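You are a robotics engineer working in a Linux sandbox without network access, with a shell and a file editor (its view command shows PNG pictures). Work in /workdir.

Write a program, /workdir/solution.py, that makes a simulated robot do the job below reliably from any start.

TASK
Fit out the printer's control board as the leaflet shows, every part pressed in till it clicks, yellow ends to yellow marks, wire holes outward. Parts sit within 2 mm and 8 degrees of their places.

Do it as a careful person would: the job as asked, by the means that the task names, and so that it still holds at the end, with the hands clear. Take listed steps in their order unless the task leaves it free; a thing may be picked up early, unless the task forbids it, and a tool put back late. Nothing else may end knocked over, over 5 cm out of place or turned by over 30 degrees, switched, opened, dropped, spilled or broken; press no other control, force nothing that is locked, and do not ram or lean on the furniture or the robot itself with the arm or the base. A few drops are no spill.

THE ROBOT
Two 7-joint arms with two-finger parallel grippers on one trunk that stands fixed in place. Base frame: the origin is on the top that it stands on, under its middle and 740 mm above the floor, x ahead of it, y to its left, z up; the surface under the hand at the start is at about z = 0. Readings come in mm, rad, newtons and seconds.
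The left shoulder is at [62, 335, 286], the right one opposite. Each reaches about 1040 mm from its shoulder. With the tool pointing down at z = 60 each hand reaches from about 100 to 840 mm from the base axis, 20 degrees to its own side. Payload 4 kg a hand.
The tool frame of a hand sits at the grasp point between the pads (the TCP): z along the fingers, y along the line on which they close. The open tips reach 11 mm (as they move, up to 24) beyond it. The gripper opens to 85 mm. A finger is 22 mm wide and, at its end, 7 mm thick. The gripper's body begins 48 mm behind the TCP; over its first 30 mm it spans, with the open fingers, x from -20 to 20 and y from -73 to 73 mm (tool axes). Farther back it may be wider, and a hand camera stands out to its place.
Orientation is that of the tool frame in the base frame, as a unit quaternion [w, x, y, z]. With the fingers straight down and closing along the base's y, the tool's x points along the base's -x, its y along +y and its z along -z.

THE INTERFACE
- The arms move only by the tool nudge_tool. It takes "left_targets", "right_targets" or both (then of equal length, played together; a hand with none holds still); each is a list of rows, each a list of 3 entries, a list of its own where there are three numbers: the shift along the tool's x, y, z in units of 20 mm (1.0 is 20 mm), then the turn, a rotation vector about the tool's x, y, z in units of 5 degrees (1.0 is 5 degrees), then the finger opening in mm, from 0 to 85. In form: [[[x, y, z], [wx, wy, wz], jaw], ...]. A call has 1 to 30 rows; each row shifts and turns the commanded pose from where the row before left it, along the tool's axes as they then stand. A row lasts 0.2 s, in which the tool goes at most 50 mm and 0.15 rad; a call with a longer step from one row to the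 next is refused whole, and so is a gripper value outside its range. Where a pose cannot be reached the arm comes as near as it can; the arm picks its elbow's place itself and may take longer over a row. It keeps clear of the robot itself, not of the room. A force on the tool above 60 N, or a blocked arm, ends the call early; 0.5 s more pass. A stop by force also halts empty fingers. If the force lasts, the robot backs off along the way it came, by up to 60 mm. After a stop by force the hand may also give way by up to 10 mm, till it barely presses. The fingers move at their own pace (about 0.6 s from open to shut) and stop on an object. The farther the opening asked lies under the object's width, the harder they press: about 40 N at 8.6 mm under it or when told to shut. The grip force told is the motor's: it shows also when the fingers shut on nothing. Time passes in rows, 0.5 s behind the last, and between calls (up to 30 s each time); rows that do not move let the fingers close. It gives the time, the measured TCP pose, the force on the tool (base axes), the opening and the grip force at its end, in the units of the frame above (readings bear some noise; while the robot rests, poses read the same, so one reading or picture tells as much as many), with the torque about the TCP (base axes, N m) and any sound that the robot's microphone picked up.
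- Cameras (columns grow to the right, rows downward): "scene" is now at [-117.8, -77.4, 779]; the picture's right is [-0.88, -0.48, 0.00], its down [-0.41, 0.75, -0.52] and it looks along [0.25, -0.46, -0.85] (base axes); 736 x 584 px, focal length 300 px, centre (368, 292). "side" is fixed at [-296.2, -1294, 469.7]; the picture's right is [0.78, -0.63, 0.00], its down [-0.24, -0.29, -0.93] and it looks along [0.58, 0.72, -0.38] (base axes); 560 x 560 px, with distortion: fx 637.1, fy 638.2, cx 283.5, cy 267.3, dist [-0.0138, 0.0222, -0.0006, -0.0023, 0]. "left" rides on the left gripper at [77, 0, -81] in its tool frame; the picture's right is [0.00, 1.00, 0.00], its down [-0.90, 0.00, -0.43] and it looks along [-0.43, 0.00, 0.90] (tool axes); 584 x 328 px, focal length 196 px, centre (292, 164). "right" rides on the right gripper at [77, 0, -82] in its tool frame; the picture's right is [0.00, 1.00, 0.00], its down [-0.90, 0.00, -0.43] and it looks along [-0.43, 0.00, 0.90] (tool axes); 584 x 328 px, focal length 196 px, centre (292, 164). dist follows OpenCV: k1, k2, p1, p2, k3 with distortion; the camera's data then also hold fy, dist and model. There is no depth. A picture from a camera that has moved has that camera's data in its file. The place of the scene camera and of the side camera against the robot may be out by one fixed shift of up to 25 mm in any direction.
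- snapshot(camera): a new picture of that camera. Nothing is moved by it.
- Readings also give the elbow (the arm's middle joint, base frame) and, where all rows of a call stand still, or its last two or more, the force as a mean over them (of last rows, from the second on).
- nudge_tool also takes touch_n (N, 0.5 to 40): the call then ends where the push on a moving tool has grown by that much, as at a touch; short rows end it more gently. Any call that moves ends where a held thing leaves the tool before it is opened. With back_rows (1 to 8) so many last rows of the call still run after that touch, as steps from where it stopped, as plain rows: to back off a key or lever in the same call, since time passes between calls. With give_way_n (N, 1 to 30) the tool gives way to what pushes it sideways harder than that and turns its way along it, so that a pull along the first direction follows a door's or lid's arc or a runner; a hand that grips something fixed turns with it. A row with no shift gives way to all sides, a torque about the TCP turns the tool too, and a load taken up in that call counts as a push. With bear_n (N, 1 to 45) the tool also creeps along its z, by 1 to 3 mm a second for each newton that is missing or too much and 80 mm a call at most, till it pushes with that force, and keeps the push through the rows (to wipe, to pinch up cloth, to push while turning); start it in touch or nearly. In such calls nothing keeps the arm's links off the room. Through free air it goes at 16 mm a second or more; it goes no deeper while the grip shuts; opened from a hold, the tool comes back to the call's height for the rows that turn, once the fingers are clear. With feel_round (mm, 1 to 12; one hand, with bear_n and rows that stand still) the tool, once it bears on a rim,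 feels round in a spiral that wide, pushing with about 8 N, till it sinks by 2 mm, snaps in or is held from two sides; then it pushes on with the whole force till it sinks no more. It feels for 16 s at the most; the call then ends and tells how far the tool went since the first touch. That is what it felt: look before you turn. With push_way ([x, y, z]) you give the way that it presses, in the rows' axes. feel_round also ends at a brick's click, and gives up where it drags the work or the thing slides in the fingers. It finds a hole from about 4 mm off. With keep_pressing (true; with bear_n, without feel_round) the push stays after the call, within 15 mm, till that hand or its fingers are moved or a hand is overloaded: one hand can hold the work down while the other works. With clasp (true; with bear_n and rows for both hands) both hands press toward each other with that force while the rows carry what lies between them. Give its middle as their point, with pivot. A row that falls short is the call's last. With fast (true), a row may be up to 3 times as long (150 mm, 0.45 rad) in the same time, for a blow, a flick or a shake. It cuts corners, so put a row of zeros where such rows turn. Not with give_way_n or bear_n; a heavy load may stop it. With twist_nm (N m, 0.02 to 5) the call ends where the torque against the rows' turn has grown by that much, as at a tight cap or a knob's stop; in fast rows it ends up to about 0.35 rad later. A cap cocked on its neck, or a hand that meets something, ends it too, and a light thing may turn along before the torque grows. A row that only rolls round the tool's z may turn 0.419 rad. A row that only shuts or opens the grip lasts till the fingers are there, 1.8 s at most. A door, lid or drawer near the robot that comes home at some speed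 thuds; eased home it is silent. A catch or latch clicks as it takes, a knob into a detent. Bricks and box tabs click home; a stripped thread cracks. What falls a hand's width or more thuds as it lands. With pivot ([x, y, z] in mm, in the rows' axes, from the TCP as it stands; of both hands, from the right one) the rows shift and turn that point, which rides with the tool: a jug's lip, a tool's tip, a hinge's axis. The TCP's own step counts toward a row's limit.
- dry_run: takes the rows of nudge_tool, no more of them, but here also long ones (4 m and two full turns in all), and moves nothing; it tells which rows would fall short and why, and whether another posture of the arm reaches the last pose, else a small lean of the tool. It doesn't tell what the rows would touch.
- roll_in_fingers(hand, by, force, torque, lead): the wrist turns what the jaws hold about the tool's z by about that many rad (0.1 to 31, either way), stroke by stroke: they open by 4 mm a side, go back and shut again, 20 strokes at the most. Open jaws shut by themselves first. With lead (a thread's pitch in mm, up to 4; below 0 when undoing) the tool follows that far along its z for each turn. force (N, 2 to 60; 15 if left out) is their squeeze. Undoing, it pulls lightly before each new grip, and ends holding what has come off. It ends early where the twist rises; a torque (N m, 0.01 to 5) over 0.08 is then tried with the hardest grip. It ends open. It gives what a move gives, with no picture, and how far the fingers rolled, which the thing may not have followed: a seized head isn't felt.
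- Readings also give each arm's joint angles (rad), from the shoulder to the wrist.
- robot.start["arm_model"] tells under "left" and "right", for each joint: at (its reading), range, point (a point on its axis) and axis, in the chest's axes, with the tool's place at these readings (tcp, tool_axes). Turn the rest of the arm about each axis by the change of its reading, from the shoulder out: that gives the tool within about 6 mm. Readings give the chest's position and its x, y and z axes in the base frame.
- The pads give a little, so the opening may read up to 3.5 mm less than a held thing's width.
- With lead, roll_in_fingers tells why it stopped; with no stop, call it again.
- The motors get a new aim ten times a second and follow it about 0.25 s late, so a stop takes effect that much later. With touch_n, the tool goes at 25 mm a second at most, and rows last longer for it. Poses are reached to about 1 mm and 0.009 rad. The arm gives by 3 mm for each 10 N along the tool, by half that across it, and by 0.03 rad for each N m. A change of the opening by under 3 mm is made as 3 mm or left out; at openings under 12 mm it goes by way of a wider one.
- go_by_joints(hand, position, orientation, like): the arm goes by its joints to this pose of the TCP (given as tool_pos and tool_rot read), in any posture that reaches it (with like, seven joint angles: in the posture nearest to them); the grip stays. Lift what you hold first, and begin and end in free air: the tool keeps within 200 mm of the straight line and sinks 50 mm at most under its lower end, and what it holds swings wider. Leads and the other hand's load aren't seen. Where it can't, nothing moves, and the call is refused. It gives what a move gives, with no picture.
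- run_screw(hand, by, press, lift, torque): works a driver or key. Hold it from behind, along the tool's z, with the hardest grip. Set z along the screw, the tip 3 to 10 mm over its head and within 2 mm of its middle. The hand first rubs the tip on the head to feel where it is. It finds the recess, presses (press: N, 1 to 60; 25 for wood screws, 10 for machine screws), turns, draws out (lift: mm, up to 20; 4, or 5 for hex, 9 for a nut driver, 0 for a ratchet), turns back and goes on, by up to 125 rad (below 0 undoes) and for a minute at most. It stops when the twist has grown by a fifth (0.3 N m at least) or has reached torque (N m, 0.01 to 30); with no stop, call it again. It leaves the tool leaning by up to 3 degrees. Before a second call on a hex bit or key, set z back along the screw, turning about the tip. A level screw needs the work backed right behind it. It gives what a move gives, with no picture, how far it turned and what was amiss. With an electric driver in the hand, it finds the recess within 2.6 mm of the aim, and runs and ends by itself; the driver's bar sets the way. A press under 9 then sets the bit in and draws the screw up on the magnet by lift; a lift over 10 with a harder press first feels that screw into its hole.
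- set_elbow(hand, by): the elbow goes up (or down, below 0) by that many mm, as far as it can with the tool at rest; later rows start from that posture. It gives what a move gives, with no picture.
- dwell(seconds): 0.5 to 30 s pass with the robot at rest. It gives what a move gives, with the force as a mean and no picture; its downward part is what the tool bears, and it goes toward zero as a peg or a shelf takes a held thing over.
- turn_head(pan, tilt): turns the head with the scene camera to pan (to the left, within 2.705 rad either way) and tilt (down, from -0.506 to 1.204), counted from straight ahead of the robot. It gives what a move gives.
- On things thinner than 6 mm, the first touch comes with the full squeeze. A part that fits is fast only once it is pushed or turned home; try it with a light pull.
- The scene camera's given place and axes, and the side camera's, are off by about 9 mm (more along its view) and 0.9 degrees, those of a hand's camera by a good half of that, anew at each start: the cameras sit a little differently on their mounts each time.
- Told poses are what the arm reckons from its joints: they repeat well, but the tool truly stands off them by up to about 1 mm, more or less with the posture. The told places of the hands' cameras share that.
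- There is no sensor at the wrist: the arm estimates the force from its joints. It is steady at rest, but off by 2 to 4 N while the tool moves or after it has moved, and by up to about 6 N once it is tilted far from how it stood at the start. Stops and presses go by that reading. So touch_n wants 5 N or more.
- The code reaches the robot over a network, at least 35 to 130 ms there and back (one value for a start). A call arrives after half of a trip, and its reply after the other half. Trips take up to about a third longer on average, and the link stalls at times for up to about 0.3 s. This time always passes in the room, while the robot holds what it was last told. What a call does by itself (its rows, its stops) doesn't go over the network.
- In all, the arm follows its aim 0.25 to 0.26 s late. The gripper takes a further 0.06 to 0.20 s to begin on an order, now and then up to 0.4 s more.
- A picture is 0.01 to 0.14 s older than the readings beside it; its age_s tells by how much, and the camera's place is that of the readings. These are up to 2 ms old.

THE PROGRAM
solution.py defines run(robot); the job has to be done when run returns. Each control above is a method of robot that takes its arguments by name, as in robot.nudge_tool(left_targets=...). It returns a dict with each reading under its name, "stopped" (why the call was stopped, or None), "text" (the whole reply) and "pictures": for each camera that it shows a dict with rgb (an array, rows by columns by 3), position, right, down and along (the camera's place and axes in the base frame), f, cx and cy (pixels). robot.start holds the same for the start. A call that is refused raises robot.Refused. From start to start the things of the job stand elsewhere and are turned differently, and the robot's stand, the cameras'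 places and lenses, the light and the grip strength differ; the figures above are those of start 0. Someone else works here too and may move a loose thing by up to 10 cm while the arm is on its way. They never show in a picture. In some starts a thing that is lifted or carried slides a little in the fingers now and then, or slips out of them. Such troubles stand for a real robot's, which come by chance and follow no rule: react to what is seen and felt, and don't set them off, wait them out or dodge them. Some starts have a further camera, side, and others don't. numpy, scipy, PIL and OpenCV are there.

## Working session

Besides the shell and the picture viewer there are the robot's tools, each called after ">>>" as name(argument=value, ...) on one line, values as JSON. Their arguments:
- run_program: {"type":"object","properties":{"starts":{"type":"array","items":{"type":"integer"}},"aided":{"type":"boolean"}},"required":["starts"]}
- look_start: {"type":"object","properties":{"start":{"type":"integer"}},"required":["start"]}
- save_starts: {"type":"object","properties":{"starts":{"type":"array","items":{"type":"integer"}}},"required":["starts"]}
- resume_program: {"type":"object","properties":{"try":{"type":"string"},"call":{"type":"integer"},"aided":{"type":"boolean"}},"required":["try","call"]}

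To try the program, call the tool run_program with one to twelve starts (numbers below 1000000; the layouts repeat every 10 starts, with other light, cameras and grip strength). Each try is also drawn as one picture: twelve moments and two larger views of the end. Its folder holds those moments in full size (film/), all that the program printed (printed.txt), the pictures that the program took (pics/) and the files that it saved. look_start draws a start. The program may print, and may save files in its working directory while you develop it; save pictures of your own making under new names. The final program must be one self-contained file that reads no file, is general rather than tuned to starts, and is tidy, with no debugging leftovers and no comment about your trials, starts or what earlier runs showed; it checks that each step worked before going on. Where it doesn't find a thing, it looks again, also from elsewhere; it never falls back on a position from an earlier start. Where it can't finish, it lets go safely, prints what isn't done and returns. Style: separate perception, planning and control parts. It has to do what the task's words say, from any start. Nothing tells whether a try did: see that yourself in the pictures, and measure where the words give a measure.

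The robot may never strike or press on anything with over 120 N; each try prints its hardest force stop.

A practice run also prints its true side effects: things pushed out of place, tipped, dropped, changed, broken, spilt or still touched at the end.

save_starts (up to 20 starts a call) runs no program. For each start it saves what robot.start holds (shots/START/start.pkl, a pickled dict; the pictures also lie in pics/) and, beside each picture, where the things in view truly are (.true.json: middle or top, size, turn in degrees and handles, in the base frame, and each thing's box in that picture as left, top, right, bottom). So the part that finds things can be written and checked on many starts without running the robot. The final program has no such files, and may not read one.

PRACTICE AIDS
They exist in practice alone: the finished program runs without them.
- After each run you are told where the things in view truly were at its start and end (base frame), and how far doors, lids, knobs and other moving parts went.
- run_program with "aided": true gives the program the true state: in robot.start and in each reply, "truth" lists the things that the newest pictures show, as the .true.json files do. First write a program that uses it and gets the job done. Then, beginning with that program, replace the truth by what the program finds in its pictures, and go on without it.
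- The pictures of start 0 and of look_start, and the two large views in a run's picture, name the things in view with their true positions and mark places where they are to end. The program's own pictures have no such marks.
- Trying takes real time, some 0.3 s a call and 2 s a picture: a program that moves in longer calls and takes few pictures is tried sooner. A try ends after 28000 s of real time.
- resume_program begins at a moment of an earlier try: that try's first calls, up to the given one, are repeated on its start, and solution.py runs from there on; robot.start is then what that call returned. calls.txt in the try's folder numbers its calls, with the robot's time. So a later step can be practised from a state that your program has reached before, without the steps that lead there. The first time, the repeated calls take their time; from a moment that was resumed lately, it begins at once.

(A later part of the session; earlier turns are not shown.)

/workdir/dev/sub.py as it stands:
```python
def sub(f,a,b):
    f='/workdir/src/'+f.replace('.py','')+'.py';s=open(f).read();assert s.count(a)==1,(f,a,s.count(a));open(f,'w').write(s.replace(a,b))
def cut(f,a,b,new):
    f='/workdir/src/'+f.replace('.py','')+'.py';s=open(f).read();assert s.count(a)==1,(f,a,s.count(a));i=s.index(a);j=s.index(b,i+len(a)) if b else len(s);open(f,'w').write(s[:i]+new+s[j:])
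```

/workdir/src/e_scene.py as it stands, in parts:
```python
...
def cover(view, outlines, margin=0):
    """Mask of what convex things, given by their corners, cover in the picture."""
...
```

```bash
cd /workdir; sed -n 68,235p src/c_fit.py
```

```text
def draw(view, window, bodies, fine=1):
    """Paints (shape, pose) bodies in order; gives face numbers per pixel and a table of the faces.

    A table row holds the body, the face's shade group, its material and its plane of inverse depth.
    """
    ids = np.zeros(((window[3] - window[1]) * fine, (window[2] - window[0]) * fine), np.uint16)
    table = [(-1, 0, -1, 0, 0, 0)]
    origin = (view.centre - window[:2] + 0.5) * fine - 0.5
    for body, (shape, at) in enumerate(bodies):
        seen = inverse(view.camera) @ at
        eye = inverse(seen)[:3, 3]
        corners = apply(seen, shape.corners)
        uv = origin + view.f * fine * corners[..., :2] / np.maximum(corners[..., 2:], 1.0)
        shown = (corners[..., 2].min(1) > 5) & (uv.max(1) > 0).all(1) & (uv.min(1) < ids.shape[::-1]).all(1)
        uv = (uv * 16).astype(np.float32)
        height = np.stack([eye - shape.low, eye - shape.high], -1).reshape(-1, 6)
        facing = (height * (-1, 1, -1, 1, -1, 1) > 0.01) & shape.has_face
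        for box in shape.back_to_front(eye):
            if not shown[box]:
                continue
            hull = None
            if shape.hulls[box] is not None:
                p = apply(seen, shape.hulls[box])
                hull = cv2.convexHull(((origin + view.f * fine * p[:, :2] / p[:, 2:]) * 16).astype(np.float32))
            for face in np.flatnonzero(facing[box]):
                polygon = uv[box, FACE_CORNERS[face]]
                if hull is not None:
                    polygon = cv2.intersectConvexConvex(polygon, hull)[1]
                    if polygon is None:
                        continue
                cv2.fillConvexPoly(ids, np.rint(polygon).astype(np.int32), len(table), cv2.LINE_8, 4)
                table.append((body, 1 + 1000 * body + 6 * shape.group[box] + face, shape.material[box],
                              *(-seen[:3, face // 2] / height[box, face])))
    return ids, np.array(table)


class Comparison:
    """A drawing of bodies, coloured to match a window of a picture, and what is left over."""

    def __init__(self, view, window, bodies, soften=0.0, fine=3, true_colours=False):
        self.view, self.window, self.bodies = view, window, bodies
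        self.sigma = float(np.hypot(view.blur, soften))
        image = np.ascontiguousarray(crop(view.rgb, window))
        self.image = smooth(image, soften) if soften else image
        ids, self.table = draw(view, window, bodies, fine)
        self.ids = ids[fine // 2::fine, fine // 2::fine]
        _, first, label = np.unique(self.table[:, 1], return_index=True, return_inverse=True)
        self.materials = self.table[first, 2].astype(int)
        h, w, k = *image.shape[:2], len(first)
        cell = (np.arange(h * fine)[:, None] // fine * w + np.arange(w * fine) // fine) * k
        cover = np.bincount((cell + label[ids]).ravel(), minlength=h * w * k).astype(np.float32)
        self.cover = smooth(cover.reshape(h, w, k), self.sigma) / fine ** 2
        self.trust = np.clip(1 - 4 * self.cover[..., self.materials == MATERIAL['any']].sum(-1), 0, 1)
        if view.free is not None:
            self.trust = self.trust * crop(view.free, window)
        self._colour(true_colours)

    def _colour(self, true_colours):
        """Flat colours for the faces; smooth ones for the background and the circuit board."""
        self.drawn = np.zeros_like(self.image)
        flat = (self.materials >= 0) & (self.materials != MATERIAL['pcb'])
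        for ground in (self.materials < 0, self.materials == MATERIAL['pcb']):
            if ground.any():
                share = self.cover[..., ground].sum(-1)
                pure = np.clip(share * 25 - 24, 0, 1) * self.trust
                if self.view.ground is not None:
                    pure = pure * (crop(self.view.ground, self.window) if ground[0] else is_board_green(self.image))
                self.drawn += share[..., None] * fill_in(self.image, pure + 1e-9, 2 + self.sigma)
        a = self.cover[..., flat].reshape(-1, flat.sum())
        rows = np.flatnonzero(a.sum(1) > 0.02)
        rest = (self.image - self.drawn).reshape(-1, 3)[rows]
        usual = COLOURS[self.materials[flat]] * 0.8
        weight = self.trust.ravel()[rows]
        colours = usual
        for _ in range(2):
            aw = a[rows].T * weight
            colours = np.linalg.solve(aw @ a[rows] + 0.3 * np.eye(len(usual)), aw @ rest + 0.3 * usual)
            weight = self.trust.ravel()[rows] / (1 + ((rest - a[rows] @ colours) ** 2).sum(1) / 0.5 ** 2)
        if true_colours:
            colours = nearest_shade(colours, self.materials[flat])
        self.colours = dict(zip(np.flatnonzero(flat), colours))
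        self.drawn += (a @ colours.astype(np.float32)).reshape(self.image.shape)
        self.left = self.image - self.drawn
        self.error = (self.left ** 2).sum(-1)

    def cost(self, scale=0.3):
        return float((np.log1p(self.error / scale ** 2) * self.trust).sum())

    def mean_cost(self):
        return self.cost() / (self.trust.sum() + 1e-3)

    def rays(self):
        h, w = self.ids.shape
        return np.meshgrid((np.arange(w) + self.window[0] - self.view.centre[0]) / self.view.f,
                           (np.arange(h) + self.window[1] - self.view.centre[1]) / self.view.f)

    def nearness(self, body):
        """The inverse depth of one body's pixels; zero elsewhere."""
        u, v = self.rays()
        plane = (self.table[:, 3:] * (self.table[:, :1] == body))[self.ids]
        return (plane[..., 0] * u + plane[..., 1] * v + plane[..., 2]).astype(np.float32)

    def normal_equations(self, body, scale=0.25):
        """For a small motion of one body, in its own frame."""
        (u, v), near = self.rays(), self.nearness(body)
        near = cv2.dilate(near, np.ones((2 * int(1.5 * self.sigma + 1) + 1,) * 2, np.uint8))
        du, dv = (cv2.Sobel(self.drawn, cv2.CV_32F, i, 1 - i, ksize=1) / 2 for i in (1, 0))
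        use = (near > 0) & ((du ** 2 + dv ** 2).sum(-1) > (0.03 / self.sigma) ** 2) & (self.trust > 0)
        u, v, near, du, dv = u[use], v[use], near[use], du[use], dv[use]
        to_body = inverse(self.bodies[body][1]) @ self.view.camera
        points = apply(to_body, np.c_[u, v, np.ones_like(u)] / near[:, None])
        slope = np.stack([du, dv, -du * u[:, None] - dv * v[:, None]], -1)
        slope = -(self.view.f * near)[:, None, None] * slope @ to_body[:3, :3].T
        jacobian = np.concatenate([slope, np.cross(points[:, None], slope)], -1).reshape(-1, 6)
        weight = np.repeat(self.trust[use] / (scale ** 2 + self.error[use]), 3) / max(1.0, self.sigma ** 2)
        weighted = jacobian.T * weight
        return weighted @ jacobian, weighted @ self.left[use].ravel()


def about_point(point):
    """Takes a small motion of a pose to the shift of one of its points and the turn."""
    carry = np.eye(6)
    carry[:3, 3:] = np.cross(point, np.eye(3))
    return carry


def least_doubt(shape, at, view):
    """The covariance that one view leaves of a pose however sharp it is: widest along the line of sight."""
    middle = shape.outline.mean(0)
    sight = apply(inverse(at), view.camera[:3, 3]) - middle
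    doubt = np.diag([0.002 * np.linalg.norm(sight)] * 3 + [0.35 / shape.radius] * 3) ** 2
    doubt[:3, :3] += np.outer(sight, sight) * (0.25 / shape.radius) ** 2
    back = about_point(-middle)
    return back @ doubt @ back.T


def fit_pose(shape, start, views, softens, prior, scenery=(), windows=None, **options):
    """Refines a shape's pose in the views. prior(pose) gives an offset and its stiffness.

    Returns the pose, its information matrix (in the shape's frame) and the last comparisons.
    """
    at = start
    for soften in softens:
        for _ in range(4):
            info, pull, seen = np.zeros((6, 6)), np.zeros(6), []
            for i, view in enumerate(views):
                window = windows[i] if windows else view.window(apply(at, shape.outline), int(7 + 3 * soften))
                if min(window[2:] - window[:2]) < 8:
                    continue
                bodies = [*scenery, (shape, at)]
                seen.append(Comparison(view, window, bodies, soften, 2 if soften > 1 else 3, **options))
                h, g = seen[-1].normal_equations(len(bodies) - 1)
                damping = np.linalg.inv(np.eye(6) + h @ least_doubt(shape, at, view))
                info, pull = info + damping @ h, pull + damping @ g
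            offset, held = prior(at)
            step = np.linalg.solve(info + held + np.diag([1e-2] * 3 + [1.0] * 3), pull - held @ offset)
            size = np.linalg.norm(step[:3]) + shape.radius * np.linalg.norm(step[3:])
            at = at @ twist(step * min(1, (3 + 3 * soften) / (size + 1e-9)))
            if size < 0.06 + 0.3 * soften:
                break
    return at, info, seen


def held_near(anchor, mm, degrees, about=(0, 0, 0), axes=np.eye(3)):
    """A prior that holds the point `about` of a pose near `anchor`, by so much along and about the axes."""
    spread = np.r_[np.broadcast_to(mm, 3), np.radians(np.broadcast_to(degrees, 3))]
```

```bash
cd /workdir/runs; for d in 018_*; do echo "== $d"; grep -n '^!!!' $d/log.txt | grep -v "real\|Not fit" | sed 's/\[[^]]*\]//g' | cut -c1-110 | awk -F: '{k=$2$3; if(!(k in n)) o[++c]=k; n[k]++; l[k]=l[k]" "$1} END{for(i=1;i<=c;i++) print n[o[i]], o[i], l[o[i]]}'; grep -c REFUSED $d/log.txt; done
```

```text
== 018_start10
1 !!! Y the fingers did not get round the stepper driver  205
2 !!! Z2 the fingers did not get round the stepper driver  489 527
1 !!! Z2 the left hand lost its part  618
1 !!! E the right hand lost its part  751
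5 !!! E no grasp was found for the extruder driver  770 793 818 847 881
1 !!! about_middle(kind, at, (6, 6, 4), 12)))  1072
1
== 018_start11
1 !!! Y no grasp was found for the stepper driver  223
1 !!! Y the fingers did not get round the stepper driver  311
3 !!! Z1 no grasp was found for the stepper driver  430 495 542
2 !!! Z1 the fingers did not get round the stepper driver  461 526
6 !!! Z2 no grasp was found for the stepper driver  629 639 662 685 695 718
1 !!! 15A the fingers did not get round the 15 A fuse  901
1 !!! 10A the 10 A fuse did not click in  1200
2 !!! RELAY the left hand found no way to  (the left arm did not get to its posture  1350 1577
1 !!! RELAY the relay was not seen in the fingers  1488
1 !!! RELAY the relay did not click in  1750
1 !!! ^^^  2145
8
== 018_start12
1 !!!   658
1
== 018_start13
1 !!! Z1 the stepper driver no longer lies as it was seen  284
1 !!! ^^^  304
2
== 018_start14
1 !!! X the fingers did not close rightly on the stepper driver  117
1 !!! Z1 no grasp was found for the stepper driver  369
6 !!! Z2 no grasp was found for the stepper driver  500 510 520 572 589 599
2 !!! RELAY the relay was not seen in the fingers  940 1007
2 !!! FANS the fan bridge no longer lies as it was seen  1461 1538
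1 !!! about_middle(kind, at, (6, 6, 4), 12)))  1569
2
== 018_start15
1 !!! X the stepper driver has slid too far in the fingers  172
3 !!! 10A the 10 A fuse did not click in  950 1069 1177
1 !!! 10A the fingers did not get round the 10 A fuse  1217
1 !!! 10A the left hand lost its part  1280
4 !!! FAN no grasp was found for the narrow terminal block  1500 1520 1585 1600
1 !!! FAN the fan bridge no longer lies as it was seen  1545
14
== 018_start16
1 !!! 20A the fingers did not get round the 20 A fuse  579
1 !!! 15A the 15 A fuse did not click in  785
1 !!! RELAY the fingers did not close rightly on the relay  1038
1 !!!   1070
10
== 018_start17
1 !!! X the stepper driver no longer lies as it was seen  80
3 !!! E the fingers did not get round the extruder driver  553 604 638
1 !!! ^^^  844
2
== 018_start18
1 !!! Z1 the stepper driver did not click in  387
1 !!! ^^^  717
0
== 018_start19
1 !!! X the stepper driver did not click in  191
1 !!! ], about_middle(best.kind, at, 3, 6)))  220
0
```

```bash
cd /workdir/dev; cat > e1.py <<'EOF'
from sub import *
sub('c_fit','''        a = self.cover[..., flat].reshape(-1, flat.sum())''','''        a = self.cover.reshape(-1, len(flat))[:, flat]''')
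EOF
python3 e1.py; cat > lg <<'EOF'
#!/bin/bash
# lg 18.10 from to
r=${1%.*};s=${1#*.}
sed -n "$2,$3p" /workdir/runs/$(printf %03d $r)_start$s/log.txt | grep -v " swing<\|_views<_any\|open_to<\| park<" | sed -e 's/  */ /g' -e 's/\[ /[/g' -e 's/ \]/]/g' -e "s/{'touch_n': \([0-9]*\)}/t\1/" -e 's/stopped in row [0-9]* ([a-z]* hand)/STOP/' -e 's/<carry_out//' -e 's/np.float[0-9]*//g' | cut -c1-${W:-210}
EOF
chmod +x lg; ./lg 18.10 185 206; echo; ./lg 18.10 470 528; echo;  ./lg 18.10 585 619; echo; ./lg 18.10 725 772
```

```text
 view 35 _confirm<_lay_down
 CONF d017_conf 35 [-0.4 0. -0.] 0.5deg expl 0.80 TRUE stepper driver d[-0.5 -0.5 -0.3] yaw-13.0 tilt100
 MOVE d018_plan Y stepper driver [380.5 -211.5 7.3] left h0 tilt 68>32 cost 4.6 [2.2 2.3] SEAT 0.7s pad [-4.6 0. 26.1]
 #155 350 nu2 l [324.9 -199.3 36.4] F [0.9 -2.6 5.] g 25.0 _pick
 view 36 _confirm<_pick
 CONF d019_conf 36 [-0.3 -0.1 -0.] 0.5deg expl 0.64 TRUE stepper driver d[-0.2 -0.4 -0.3] yaw-13.0 tilt100
 #157 351 nu7 l [335.4 -203. 30.] F [0.1 -1.1 3.8] g 25.0 t11 STOP: the force on the tool changed by as much as was asked; the commanded pose now lies on the row's line, as far along as the tool got {'stopped i
 #158 352 nu1 l [334.1 -202.3 30.3] F [1.8 -3.3 3.2] g 25.0 feel_along<_pick
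 #159 354 nu6 l [337. -203.3 30.1] F [0.8 -1.1 4.2] g 25.0 t11 STOP: the force on the tool changed by as much as was asked; the commanded pose now lies on the row's line, as far along as the tool got {'stopped 
 view 37 _confirm<_pick
 CONF d020_conf 37 [-0.3 -0.1 -0.] 0.6deg expl 0.68 TRUE stepper driver d[0.1 -0.3 -0.3] yaw-13.0 tilt100
 #161 355 nu4 l [307.6 -194.6 44.7] F [2.6 -3. 1.9] g 25.0 _let_go_where_it_lies<_pick
!!! Y: the fingers did not get round the stepper driver

 MOVE d055_plan Z2 stepper driver [380.1 -211.7 7.1] left h0 tilt 68>32 cost 6.1 [2.2 2.3] SEAT 0.9s pad [-4.6 0. 26.1]
 #378 771 nu2 l [323.9 -201.2 36.9] F [1.7 -2.1 0.4] g 25.0 _pick
 view 85 _confirm<_pick
 CONF d056_conf 85 [0.1 0.2 -0.] 0.0deg expl 0.66 TRUE stepper driver d[-0.1 -0.5 -0.1] yaw-13.0 tilt100
 #380 773 nu7 l [333.1 -203. 30.5] F [-0.1 -2. 1.8] g 25.0 t11 STOP: the force on the tool changed by as much as was asked; the commanded pose now lies on the row's line, as far along as the tool got {'stopped 
 #381 774 nu1 l [331.6 -202.5 31.3] F [1.8 -1.4 -0.5] g 25.0 feel_along<_pick
 #382 775 nu6 l [334.3 -202.3 30.8] F [-0.5 -0.8 3.3] g 25.0 t11 STOP: the force on the tool changed by as much as was asked; the commanded pose now lies on the row's line, as far along as the tool got {'stoppe
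 view 86 _confirm<_pick
 CONF d057_conf 86 [-0.2 0.1 -0.] 0.4deg expl 0.70 TRUE stepper driver d[0.1 -0.5 -0.1] yaw-13.0 tilt100
 #384 777 nu4 l [305.4 -195.3 45.4] F [0.6 -3.1 1.7] g 25.0 _let_go_where_it_lies<_pick
!!! Z2: the fingers did not get round the stepper driver
 REC d058_rec [87, 88, 89] [380. -211.8 7.2] up [-0. 1. -0.2] [('stepper ', 0.76, 1944), ('stepper ', 0.63, 2985), ('stepper ', 0.72, 3561)] 2.3s TRUE stepper driver d[0. -0.2 -0.2] yaw-13.0 tilt100
 MOVE d059_plan Z2 stepper driver [380. -211.8 7.2] left h0 tilt 68>32 cost 7.6 [2.2 2.3] SEAT 0.7s pad [-4.6 0. 26.1]
 #411 838 nu2 l [324.6 -200.1 35.9] F [-0.1 -2.6 2.6] g 25.0 _pick
 view 90 _confirm<_pick
 CONF d060_conf 90 [0. 0. -0.] 0.1deg expl 0.72 TRUE stepper driver d[0. -0.2 -0.2] yaw-13.0 tilt100
 #413 841 nu7 l [341.2 -206.5 28.6] F [-0.8 -2.4 3.3] g 25.0 t11 STOP: the force on the tool changed by as much as was asked; the commanded pose now lies on the row's line, as far along as the tool got {'stoppe
 #414 841 nu1 l [338.5 -206.4 30.1] F [0.7 -2.4 2.2] g 25.0 feel_along<_pick
 #415 843 nu5 l [341.9 -206.2 28.8] F [-0.6 -2. 1.8] g 25.0 t11 STOP: the force on the tool changed by as much as was asked; the commanded pose now lies on the row's line, as far along as the tool got {'stopped
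 view 91 _confirm<_pick
 CONF d061_conf 91 [-0.1 0.3 0.] 0.6deg expl 0.66 TRUE stepper driver d[0.1 -0.6 -0.2] yaw-13.0 tilt100
 #417 844 nu4 l [313.2 -199.6 45.7] F [0.2 -0.3 1.7] g 25.0 _let_go_where_it_lies<_pick
!!! Z2: the fingers did not get round the stepper driver

 depth -1.4 at [0. -0.2 7.4 -0.1 -0.2 -0.]
 #468 942 nu4 l [283.8 -491.9 70.] F [0.1 2.1 10.9] g 12.8 {'bear_n': 15.0} press<press
 PRESS [0.6 -2. -1.7] 0.8deg None None
 depth 0.0 at [0.4 -2.6 6. -0.8 0.1 -0.1]
 #469 959 nu4 l [282. -493.4 67.3] F [-0.8 -0.9 9.3] g 12.8 {'bear_n': 18.0, 'feel_round': 3} {'the left tool went since the first touch': [-1.8, -1.5, -2.7]} press<press
 PRESS [-1.8 -1.5 -2.7] 1.4deg None None
 depth 2.7 at [-0.8 -4.3 3.3 -1. 0. 1.2]
 #470 960 nu4 l [281.7 -490.1 90.4] F [1. -1.8 0.6] g 12.8 _insert
 #471 961 nu1 l [281.1 -490.2 128.1] F [-0.6 0.8 2.7] g 12.8 _check_hold<_insert
 view 100 _read_hold<_check_hold
 HAND d067_hand 100 [-1.1 -0.1 -0.4 0. -1.4 -0.2] expl 0.64 0.1s TRUE stepper driver d[-0.5 -2.9 0.6] yaw-87.0 tilt25
 #476 968 nu1 l [284.2 -491.6 96.8] F [0.5 1.3 3.3] g 12.8 _aim<_insert
 #477 969 nu1 l [282. -488.5 89.8] F [0.2 -1.2 0.8] g 12.8 _aim<_insert
 #478 970 nu1 l [283.6 -489.7 93.6] F [-1.5 1.1 0.3] g 12.8 _aim<_insert
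 view 101 _aim<_insert
 BOARD 101 [-0. -0.1 0.4 0. -0. -0.1] 0.3s
 #480 972 nu4 l [283.7 -490.5 77.] F [0.3 1.1 2.6] g 12.8 t11 feel_along<_aim
 view 102 _aim<_insert
 BOARD 102 [-0. 0.1 0.4 0. 0. -0.1] 0.3s
 #482 973 nu1 l [282.6 -489.2 74.4] F [-0.8 0. 2.5] g 12.8 t11 feel_along<_aim
 #483 974 nu1 l [284.3 -490.6 73.9] F [0.6 0.4 2.7] g 12.8 t11 _aim<_insert
 #484 975 nu1 l [282.8 -490. 71.1] F [0.2 -0.1 3.2] g 12.8 t11 _aim<_insert
 depth -1.1 at [-0.8 -0. 7.1 0.2 0.1 -0.3]
 #485 976 nu4 l [281.9 -492.5 68.3] F [-0.9 1.8 11.1] g 12.8 {'bear_n': 15.0} press<press
 PRESS [-0.9 -2.5 -2.8] 0.8deg None None
 depth 1.4 at [-1.8 -2.9 4.6 -0.6 0.2 -0.3]
 depth 1.4 at [-1.8 -2.9 4.6 -0.6 0.2 -0.3]
 #486 978 nu4 l [282.6 -498.1 65.6] F [-3.9 2.5 26.8] g 13.1 {'bear_n': 34.0} press<press
 PRESS [0.7 -5.6 -2.7] 1.6deg None None
 #487 979 nu5 l [282.9 -490.1 60.9] F [-1.5 -2.2 1.7] g 1.9 STOP: the held thing left the tool; the commanded pose is now the measured one {'stopped in row 5 (left hand)': 'the held thing left the tool; the com
!!! Z2: the left hand lost its part

 REC d080_rec [120, 121, 122] [333.7 -113.1 7.2] up [0. 1. -0.2] [('extruder', 0.76, 1878), ('extruder', 0.62, 3087), ('extruder', 0.63, 3254)] 2.3s TRUE extruder driver d[-0.7 0.1 -0.2] yaw-85.0 tilt100
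 MOVE d081_plan E extruder driver [333.7 -113.1 7.2] right h2 tilt 32>68 cost 7.6 [2. 2.2] [380. -380.] 2.1s pad [-3. -0. 25.1]
 #582 1178 nu2 r [329.6 5. 116.2] F [1. -1.2 -0.9] g 32.6 _pick
 #585 1190 nu2 r [330.8 -83.9 58.2] F [3. 0.4 -0.3] g 32.6 _pick
 view 123 _confirm<_pick
 CONF d082_conf 123 [0.2 0.1 -0.] 0.3deg expl 0.81 TRUE extruder driver d[-0.9 0. -0.2] yaw-85.0 tilt100
 #587 1192 nu7 r [332.9 -99.6 28.2] F [1.7 -0.4 1.9] g 32.6 t11 feel_along<_pick
 view 124 _confirm<_pick
 CONF d083_conf 124 [-0.1 -0.3 -0.] 0.1deg expl 0.73 TRUE extruder driver d[-0.8 0.4 -0.2] yaw-85.0 tilt100
 #589 1193 nu1 r [332.7 -99.7 26.9] F [1.6 -0.6 1.9] g 32.6 t10 _pick
 #590 1194 nu3 r [332.8 -100.1 27.] F [1.7 -1.3 1.9] g 20.5 grip<_pick
 #591 1196 nu5 r [332.4 -100.1 72.] F [1.6 -0.8 0.9] g 20.5 _pick
 #592 1197 nu2 r [331.9 -99.9 122.6] F [2.3 -0.7 -0.4] g 20.5 _lay_down
!!! E: the right hand lost its part
 REC d084_rec [126, 127, 128] lean [178.3 -345.4 9.2] up [0.9 0. -0.5] [('extruder', 0.57, 4915), ('extruder', 0.51, 5226), ('extruder', 0.39, 5542)] 8.0s TRUE extruder driver d[0.7 0.4 -0.2] yaw119.0 tilt115
 REC d085_rec [126, 127, 128] lean [178.3 -345.4 9.2] up [0.9 0. -0.5] [('extruder', 0.57, 4915), ('extruder', 0.51, 5226), ('extruder', 0.39, 5542)] 8.0s TRUE extruder driver d[0.7 0.4 -0.2] yaw119.0 tilt115
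 MOVE none d086_plan extruder driver [178.3 -345.4 9.2] 1.2s
 MOVE none d087_plan extruder driver [178.3 -345.4 9.2] 1.2s
 MOVE none d088_plan extruder driver [178.3 -345.4 9.2] 1.2s
!!! E: no grasp was found for the extruder driver
 MOVE none d089_plan extruder driver [178.3 -345.4 9.2] 1.3s
```

```bash
cd /workdir && wc -l src/* && cat build.sh && cat dev/extra.py && cat dev/lg && ls
```

```text
    83 src/a_base.py
   115 src/b_shapes.py
   198 src/b_things.py
   242 src/c_fit.py
    71 src/d_camera.py
   213 src/e_scene.py
   336 src/e_things.py
   348 src/f_plan.py
   124 src/g_grasp.py
   312 src/g_moves.py
   101 src/g_views.py
   199 src/h_control.py
   290 src/i_scout.py
   289 src/j_work.py
  2921 total
#!/bin/bash
# build.sh [dev]
cd /workdir; cat src/*.py > solution.py
if [ "$1" = dev ]; then echo -e "\n\nexec(open('/workdir/dev/hook.py').read())" >> solution.py; fi
python3 -m py_compile solution.py && wc -l solution.py
wrap(Handling,'_offset',lambda r,t,s,g:L('   depth',np.round(r[1],1),'at',untwist(inverse(g)@s.arm.tool@s.held)*DEG))
_rel=Handling._release
def _r(s,o,about=None):
    if about is not None: L('   final',untwist(inverse(about)@s.arm.tool@s.held)*DEG,'open',o)
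    _rel(s,o,about)
Handling._release=_r
wrap(G,'way_up',lambda r,t,*a:len(r)>1 and L('   WAYUP',r[0],f'{t:.1f}s'))
LIMIT=3000
_nm=Job._next_move
def _n(s,seat):
    if time.time()-_T0>LIMIT: raise RuntimeError('time limit')
    if s.spent[seat]>13: s.spent[seat]=99
    _nm(s,seat)
Job._next_move=_n
#!/bin/bash
# lg 18.10 from to
r=${1%.*};s=${1#*.}
sed -n "$2,$3p" /workdir/runs/$(printf %03d $r)_start$s/log.txt | grep -v " swing<\|_views<_any\|open_to<\| park<" | sed -e 's/  */ /g' -e 's/\[ /[/g' -e 's/ \]/]/g' -e "s/{'touch_n': \([0-9]*\)}/t\1/" -e 's/stopped in row [0-9]* ([a-z]* hand)/STOP/' -e 's/<carry_out//' -e 's/np.float[0-9]*//g' | cut -c1-${W:-210}
__pycache__
build.sh
dev
kin0.py
listtruth.py
mont.py
pics
runs
shots
solution.py
src
start0
```

```bash
cd /workdir && cat src/h_control.py src/j_work.py
```

```text
# ======================================================================================
# Control: moving an arm
# ======================================================================================

class Trouble(Exception):
    """A step did not go as planned."""


class NoWay(Trouble):
    """An arm did not get to a pose."""


class NotFound(Trouble):
    """A part was looked for in vain."""


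class Dropped(Trouble):
    """A held part left the fingers."""


class Arm:
    """One arm: its readings, its camera and its plain moves."""

    def __init__(self, robot, readings, sounds, hand):
        self.robot, self.readings, self.sounds, self.hand = robot, readings, sounds, hand
        self.chain = Chain(robot.start['arm_model'][hand], np.array(readings['chest position']))
        self.jaw = min(85.0, self.gap)
        self.load = self.held_gap = None
        self.camera = HandCamera(hand)
        self.reading_offsets = []

    def _reading(self, name):
        return np.array(self.readings[f'{self.hand}_{name}'], float)

    @property
    def tool(self):
        w, x, y, z = self._reading('tool_rot')
        return pose(Rotation.from_quat([x, y, z, w]).as_matrix(), self._reading('tool_pos'))

    @property
    def joints(self):
        return self._reading('joint angles')

    @property
    def gap(self):
        return float(self._reading('finger_gap'))

    @property
    def force(self):
        return self._reading('wrist_force')

    def balls(self):
        """The whole arm as balls."""
        hand = hand_balls(self.gap)
        links = self.chain.link_balls(self.chain.forward(self.joints)[0])[0]
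        return np.vstack([self.chain.column, links, placed(hand[hand[:, 3] > 7], self.tool)])

    def _call(self, control, **arguments):
        try:
            reply = getattr(self.robot, control)(**arguments)
        except self.robot.Refused as refusal:
            raise NoWay(f'{control} was refused: {refusal}') from None
        self.readings.update(reply)
        self.sounds.append(str(reply.get('heard') or ''))
        if self.load is not None and self.gap < self.held_gap - max(1.8, 0.55 * (self.held_gap - self.jaw)):
            self.load = None
            raise Dropped(f'the {self.hand} hand lost its part')
        return reply

    def run_rows(self, steps, **options):
        """Steps are poses, each relative to the one before."""
        rows = [[(v[:3] / 20).tolist(), (np.degrees(v[3:]) / 5).tolist(), float(self.jaw)] for v in map(untwist, steps)]
        return self._call('nudge_tool', **{f'{self.hand}_targets': rows}, **options)

    def follow(self, tools, **options):
        """Goes through the poses, one row each."""
        for i in range(0, len(tools), 30):
            part = [tools[i - 1] if i else self.tool] + list(tools[i:i + 30])
            reply = self.run_rows([inverse(a) @ b for a, b in zip(part, part[1:])], **options)
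            if reply['stopped']:
                break
        return reply

    def line(self, goal, step=45.0, **options):
        return self.follow(straight(self.tool, goal, step), **options)

    def feel_along(self, tools, force):
        """Goes through the poses up to a touch, which counts once it is felt twice. Gives the way that is left."""
        stopped = self.follow(tools, touch_n=force)['stopped']
        if stopped and apart(self.tool, tools[-1])[0] > 1.5:
            nearest = np.argmin([apart(self.tool, tool)[0] for tool in tools])
            self.line(blend(self.tool, tools[0], min(1, 2 / (apart(self.tool, tools[0])[0] + 0.1))))
            self.follow(tools[nearest:], touch_n=force)
        return apart(self.tool, tools[-1])[0]

    def swing(self, postures):
        """Goes through the postures by the joints, in steps short enough to be taken straight."""
        for goal in postures:
            for q in self.chain.split(self.joints, goal):
                reply = self._go_by_joints(q)
                if reply['stopped'] or np.abs(self.joints - q).max() > 0.45 or apart(self.tool, self.chain.forward(q)[2][0])[0] > 25:
                    raise Trouble(f'the {self.hand} arm did not get to its posture: {reply["stopped"]}')

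    def _go_by_joints(self, q):
        """Where the robot refuses this, the tool is led along the same way row by row."""
        tools = self.chain.forward(np.linspace(self.joints, q, 9)[1:])[2]
        x, y, z, w = Rotation.from_matrix(tools[-1, :3, :3]).as_quat().tolist()
        try:
            return self._call('go_by_joints', hand=self.hand, position=tools[-1, :3, 3].tolist(),
                              orientation=[w, x, y, z], like=q.tolist())
        except NoWay:
            return self.follow([tool for a, b in zip([self.tool, *tools], tools) for tool in straight(a, b)])

    def open_to(self, gap):
        self.jaw, self.load = float(np.clip(gap, 0, 85)), None
        for _ in range(2):
            if abs(self.gap - self.jaw) > 1.5:
                self.run_rows([np.eye(4)] * 2)

    def grip(self, width):
        self.jaw = max(0.0, width - 10.0)
        self.run_rows([np.eye(4)] * 3)
        self.held_gap = self.gap

    def press(self, way, force, **options):
        """Pushes along a way given in the base frame."""
        return self.run_rows([np.eye(4)] * 4, bear_n=force, push_way=(way @ self.tool[:3, :3]).tolist(), **options)

    def look(self, robot_balls):
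        """A new picture; the camera's told pose is the finer reading of where the hand is."""
        picture = self.robot.snapshot(camera=self.hand)['pictures'][self.hand]
        left, _, right = np.linalg.svd(np.c_[picture['right'], picture['down'], picture['along']])
        tool = pose(left @ right, picture['position']) @ inverse(CAMERA_MOUNT)
        self.reading_offsets.append(self.tool[:3, 3] - tool[:3, 3])
        tool = shift(np.median(self.reading_offsets, axis=0)) @ tool
        return self.camera.view(picture, tool, self.gap, robot_balls)


def other_hand(hand):
    return HANDS[hand == HANDS[0]]


class Crew:
    """Both arms. One works while the other waits out on its own side."""

    def __init__(self, robot, bench):
        readings = dict(robot.start)
        self.bench, self.sounds = bench, []
        self.arms = {hand: Arm(robot, readings, self.sounds, hand) for hand in HANDS}
        self.parked = set()

    def motion(self, hand, foreseen=False):
        """The planner for one arm; if `foreseen`, with the other arm taken to be out of the way."""
        arm, other = self.arms[hand], self.arms[other_hand(hand)]
        balls = other.chain.column if foreseen and other.hand not in self.parked else other.balls()
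        return Motion(arm.chain, self.bench.furniture, self.bench.clutter(), np.vstack([balls, HEAD_POST]), arm.gap, arm.load)

    def look(self, hand):
        return self.arms[hand].look(np.vstack([self.arms[hand].chain.column, self.arms[other_hand(hand)].balls(), HEAD_POST]))

    def go(self, hand, goal):
        self.park(other_hand(hand))
        self.parked.discard(hand)
        self._travel(hand, goal)

    def park(self, hand):
        if hand in self.parked:
            return
        arm = self.arms[hand]
        side = np.sign(arm.chain.shoulder[1])
        poses = [shift(170, side * 740, 380) @ tool_pointing(azimuth, 0) for azimuth in range(0, 360, 90)]
        motion = self.motion(hand)
        for goal in sorted(poses, key=lambda at: apart(at, arm.tool)[1] / 90 + motion.awkwardness(at))[:3]:
            with contextlib.suppress(NoWay):
                self._travel(hand, goal)
                break
        self.parked.add(hand)

    def _travel(self, hand, goal):
        arm, trouble = self.arms[hand], None
        for _ in range(3):
            legs = self.motion(hand).plan(arm.tool, arm.joints, goal)
            if legs is None:
                break
            try:
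                for how, way in legs:
                    if how == 'swing':
                        arm.swing(way)
                    elif max(apart(arm.tool, way)) > 0.5 and arm.line(way)['stopped']:
                        raise Trouble(f'the {hand} arm was stopped: {arm.readings["stopped"]}')
            except Dropped:
                raise
            except Trouble as stop:
                trouble = stop
            if max(apart(arm.tool, goal)) < 3:
                return
        raise NoWay(f'the {hand} hand found no way to {goal[:3, 3].round()}' + (f' ({trouble})' if trouble else ''))


# ======================================================================================
# Control: picking, laying down and pressing in
# ======================================================================================

PROBE_FORCE, FEEL_FORCE, PRESS_FORCES = 15.0, 18.0, (34.0, 34.0, 40.0)


def clicked(reply):
    return 'snap' in str(reply.get('heard'))


class Handling:
    """Carries out one move of one part."""

    def __init__(self, crew, scout, part, move):
        self.crew, self.scout, self.bench = crew, scout, crew.bench
        self.part, self.move, self.kind, self.handle = part, move, part.kind, move.grasp.handle
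        self.arm = crew.arms[move.hand]
        self.held = self.picked_at = None

    def carry_out(self):
        try:
            self._pick()
            if self.move.seat:
                self._insert()
            else:
                self._lay_down(self._tool_for(self.move.end), 0.0)
        except Trouble:
            if self.arm.load is not None:
                with contextlib.suppress(Dropped):
                    self._put_back()
            if self.part not in self.bench.parts:
                self.scout.lost_at.append(self.arm.tool[:3, 3])
            raise

    def _look(self):
        return self.crew.look(self.arm.hand)

    def _go(self, tool):
        self.crew.go(self.arm.hand, tool)

    def _tool_for(self, at, height=0.0):
        """The tool pose that has the held part so high over a pose."""
        return shift(0, 0, height) @ at @ inverse(self.held)

    def _confirm(self, least):
        """Refines the lying part's pose from a new view."""
        reading = confirm(self.kind, self.part.pose, self._look(), self.bench.scenery(self.part))
        if reading.explained < least or not same_pose(self.kind, reading.pose, self.part.pose, 4, 10):
            return False
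        self.part.pose = reading.pose
        return True

    def _pick(self):
        arm, part, grasp = self.arm, self.part, self.move.grasp
        if not self.scout.calibrate(arm.hand):
            raise Trouble(f'the {arm.hand} camera could not be brought over the board')
        self.crew.park(other_hand(arm.hand))
        arm.open_to(self.handle.width + 2 * self.move.opening)
        self._go(hover_over(part.pose @ grasp.tool))
        if not self._confirm(0.2):
            part.forget()
            raise Trouble(f'the {self.kind.name} no longer lies as it was seen')
        tool = part.pose @ grasp.tool
        steps = ((3, 26), (2, 20), (1, 14), (0.5, 9), (0, 5), (0, 2), (0, 0))
        arm.feel_along([shift(0, 0, up) @ tool @ shift(0, 0, -back) for up, back in steps], 11)
        self._confirm(0.2)
        if apart(arm.tool, part.pose @ grasp.tool)[0] > 3.5:
            self._let_go_where_it_lies('the fingers did not get round')
        if apart(arm.tool, part.pose @ grasp.tool)[0] > 0.7 and not arm.readings['stopped']:
            arm.line(part.pose @ grasp.tool, 2, touch_n=10)
        self.held = self._squared(inverse(arm.tool) @ part.pose)
        arm.grip(self.handle.width)
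        if not -3.6 < arm.gap - self.handle.width < 1.8:
            self._let_go_where_it_lies('the fingers did not close rightly on')
        self.bench.parts.remove(part)
        arm.load, self.picked_at = placed(self.kind.balls(), self.held), arm.tool
        for way in way_up(self.kind, part.pose, self.bench.clutter()):
            arm.line(shift(way) @ arm.tool, 10)

    def _squared(self, held):
        """The part's pose in the tool once the pads have closed on its handle."""
        middle, axis = apply(held, self.handle.middle), held[:3, self.handle.axis]
        square = pose(Rotation.align_vectors([np.sign(axis[1]) * EY], [axis])[0].as_matrix())
        return shift(middle * (1, 0, 1)) @ square @ shift(-middle) @ held

    def _let_go_where_it_lies(self, why):
        self.arm.open_to(max(self.arm.gap, self.handle.width + 2 * self.move.opening))
        self.arm.line(hover_over(self.arm.tool), 10)
        self.part.forget()
        raise Trouble(f'{why} the {self.kind.name}')

    def _read_hold(self):
        """Looks how the part sits in the fingers; tells whether it was seen there."""
        reading = read_in_hand(self.kind, self.handle, self.held, self._look())
        if reading.explained > FAIR_READING:
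            self.held, self.arm.load = reading.pose, placed(self.kind.balls(), reading.pose)
        return reading.explained > FAIR_READING

    def _lay_down(self, tool, floor):
        """Lowers the hand to about this pose, till the part rests at the floor's height, and lets go."""
        self._go(shift(0, 0, 25) @ tool)
        seen = self._read_hold()
        tool = shift(0, 0, max(floor - apply(tool @ self.held, self.kind.hull)[:, 2].min(), -0.8)) @ tool
        self.arm.feel_along([shift(0, 0, z) @ tool for z in (17, 13, 10, 7, 4.5, 2.5, 1, 0, -0.5)], 10)
        flat = resting(self.kind, self.arm.tool @ self.held, [0.0], 15)
        self.part.pose = self.arm.tool @ self.held if flat is None else flat
        self.bench.parts.append(self.part)
        self._release(self.move.opening)
        if flat is None or not seen or not self._confirm(GOOD_READING):
            self.part.forget()

    def _put_back(self):
        """Lays the part down where it was taken, or failing that right under the hand."""
        try:
            self._lay_down(self.picked_at, apply(self.move.start, self.kind.hull)[:, 2].min())
        except NoWay:
            self.arm.line(shift(0, 0, 12 - self.arm.tool[2, 3]) @ self.arm.tool, 6, touch_n=9)
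            self._release(PICK_OPENING)
        self.part.forget()

    def _release(self, opening, about=None):
        """Opens the fingers and draws them back; if a pose is given, from evenly round a part that stands there."""
        arm = self.arm
        arm.open_to(max(12.0, self.handle.width + 2 * opening))
        aside = 0 if about is None else apply(inverse(arm.tool) @ about, self.handle.middle)[1]
        if abs(aside) > 0.8:
            arm.line(arm.tool @ shift(0, np.clip(aside, -2.5, 2.5), 0))
        arm.line(hover_over(arm.tool), 8)

    def _insert(self):
        for attempt, force in enumerate(PRESS_FORCES):
            self._check_hold()
            goal = self._aim()
            if self._press_home(goal, force, attempt):
                break
            self.arm.line(shift(0, 0, 32) @ self.arm.tool, 8)
        else:
            raise Trouble(f'the {self.kind.name} did not click in')
        opening = release_opening(self.arm.tool, self.handle.width, self.bench.clutter())
        self.part.pose, self.part.seat, self.part.checked = self.move.end, self.move.seat, False
        self.bench.parts.append(self.part)
        self._release(opening, goal)

    def _check_hold(self):
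        """Shows the held part to the camera against bare top, and makes sure that it can still be seated so."""
        arm, middle = self.arm, apply(self.held, self.kind.middle)
        poses = showing_poses(self.crew.motion(arm.hand), arm.camera.mount, self._tool_for(self.move.end, 60), middle, self.bench.spots)
        for tool in [*itertools.islice(poses, 0, 8, 4), arm.tool]:
            with contextlib.suppress(NoWay):
                self._go(tool)
                if self._read_hold():
                    break
        else:
            if len(self.part.failures) < 2:
                raise Trouble(f'the {self.kind.name} was not seen in the fingers')
        if not has_room(self._tool_for(self.move.end), self.handle.width, self.bench.clutter(), -1.0):
            raise Trouble(f'the {self.kind.name} has slid too far in the fingers')

    def _aim(self):
        """Brings the part to just over its seat, as the camera shows the board; gives the seat's pose."""
        arm, travel, board = self.arm, self.kind.travel, self.bench.board
        in_board, goal = inverse(board) @ self.move.end, self.move.end
        self._go(self._tool_for(goal, travel + 24))
        for heights in ((19, 14, 10, 7), (5,)):
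            view = self._look()
            view = without(view, Solids.of(self.kind.shape, view.tool @ self.held).corners(), 4)
            goal = locate_board(self.bench.board_shape(), board, view, np.array(self.move.seat.place)) @ in_board
            arm.feel_along([self._tool_for(goal, travel + z) for z in heights], 11)
        for z in (3.2, 1.5):
            if not arm.readings['stopped']:
                arm.line(self._tool_for(goal, travel + z), touch_n=11)
        return goal

    def _offset(self, goal):
        """How far the part is beside its seat, and how far its pins are in."""
        x, y, z = (inverse(goal) @ self.arm.tool @ self.held)[:3, 3]
        return np.hypot(x, y), self.kind.travel - z

    def _press_home(self, goal, force, attempt):
        """Presses lightly, feels for the holes if the pins stand on the rim, and presses hard only once they are in."""
        arm = self.arm
        if self._offset(goal)[1] < -3.5:
            return False
        if clicked(arm.press(-EZ, PROBE_FORCE)):
            return True
        if -2.5 < self._offset(goal)[1] < 1.3 and clicked(arm.press(-EZ, FEEL_FORCE, feel_round=3 + attempt)):
            return True
        aside, depth = self._offset(goal)
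        return aside < 3.5 and 1.3 - 0.4 * attempt < depth < self.kind.travel + 3 and clicked(arm.press(-EZ, force))


# ======================================================================================
# The job
# ======================================================================================

class Job:
    """Fills the board's seats in the leaflet's order."""

    PATIENCE = 24

    def __init__(self, robot):
        self.bench = Bench(stepped_block(OPEN_ZONE[1] + 5, -2000, 2000))
        self.crew = Crew(robot, self.bench)
        self.scout = Scout(self.crew, self.bench, robot.start['pictures']['scene'])
        self.spent = dict.fromkeys(leaflet_seats(), 0)

    def work(self):
        self.scout.survey()
        while seat := self._next_seat():
            self.spent[seat] += 1
            try:
                self._next_move(seat)
            except Trouble as trouble:
                print(f'{seat.label}: {trouble}')
                self.spent[seat] += self.PATIENCE // 2 if isinstance(trouble, NotFound) else 2

    def _next_seat(self):
        """The first open seat, once the finished steps have been looked over; all of them if a part was heard to pop out."""
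        popped, self.crew.sounds[:] = 'pop' in ''.join(self.crew.sounds), []
        for part in self.bench.seated():
            part.checked &= not popped
        while True:
            seat = next((seat for seat, spent in self.spent.items() if spent < self.PATIENCE and not self.bench.is_filled(seat)), None)
            due = [part for part in self.bench.seated() if not part.checked and (popped or not seat or part.seat.step != seat.step)]
            if not due:
                return seat
            self.scout.check_seats([part for part in due if part.seat.step == due[0].seat.step])

    def _planner(self, part, seat):
        motions = {hand: self.crew.motion(hand, True) for hand in HANDS}
        costs = {hand: np.inf if hand in self.scout.blind else 1.2 * (hand != self.scout.main) + (not arm.camera.calibrated)
                 for hand, arm in self.crew.arms.items()}
        return MovePlanner(self.bench, motions, costs, part, seat)

    def _next_move(self, seat):
        part, goal = self.scout.find(seat.kind), self.bench.board @ seat.pose
        if same_pose(seat.kind, part.pose, goal, 1.2, 5):
            part.pose, part.seat = goal, seat
            return
        move = self._planner(part, seat).next_move()
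        if move is None:
            part, move = self._make_room(part, seat)
        try:
            Handling(self.crew, self.scout, part, move).carry_out()
        except Trouble:
            part.failures.append(move)
            raise

    def _make_room(self, part, seat):
        """For a part that offers no grasp: the move of a neighbour that may be in its way, or its own once they are read."""
        def gap(other):
            return other.solids().clearance(np.r_[part.centre, 0], 999)[()]
        neighbours = sorted((other for other in self.bench.loose() if other is not part and gap(other) < 110), key=gap)
        for other in neighbours[:3]:
            if not other.checked and other in self.bench.parts:
                self.scout.inspect(other)
        move = part.kind is seat.kind and part in self.bench.parts and self._planner(part, seat).next_move()
        if move:
            return part, move
        for other in neighbours:
            if other.kind and other.checked and other in self.bench.parts:
                move = self._planner(other, next(own for own in self.spent if own.kind is other.kind)).move_aside()
                if move:
                    return other, move
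        part.forget()
        part.failures.append(None)
        raise Trouble(f'no grasp was found for the {seat.kind.name}')

    def finish(self):
        """Takes both hands clear and tells what is left undone."""
        self.crew.parked.clear()
        for hand in HANDS:
            with contextlib.suppress(Trouble):
                self.crew.park(hand)
        undone = [f'{seat.label} ({seat.kind.name})' for seat in self.spent if not self.bench.is_filled(seat)]
        print('Not fitted: ' + ', '.join(undone) if undone else 'All parts are fitted.')


def run(robot):
    job = Job(robot)
    try:
        job.work()
    except Trouble as trouble:
        print(f'Stopped: {trouble}')
    finally:
        job.finish()
```

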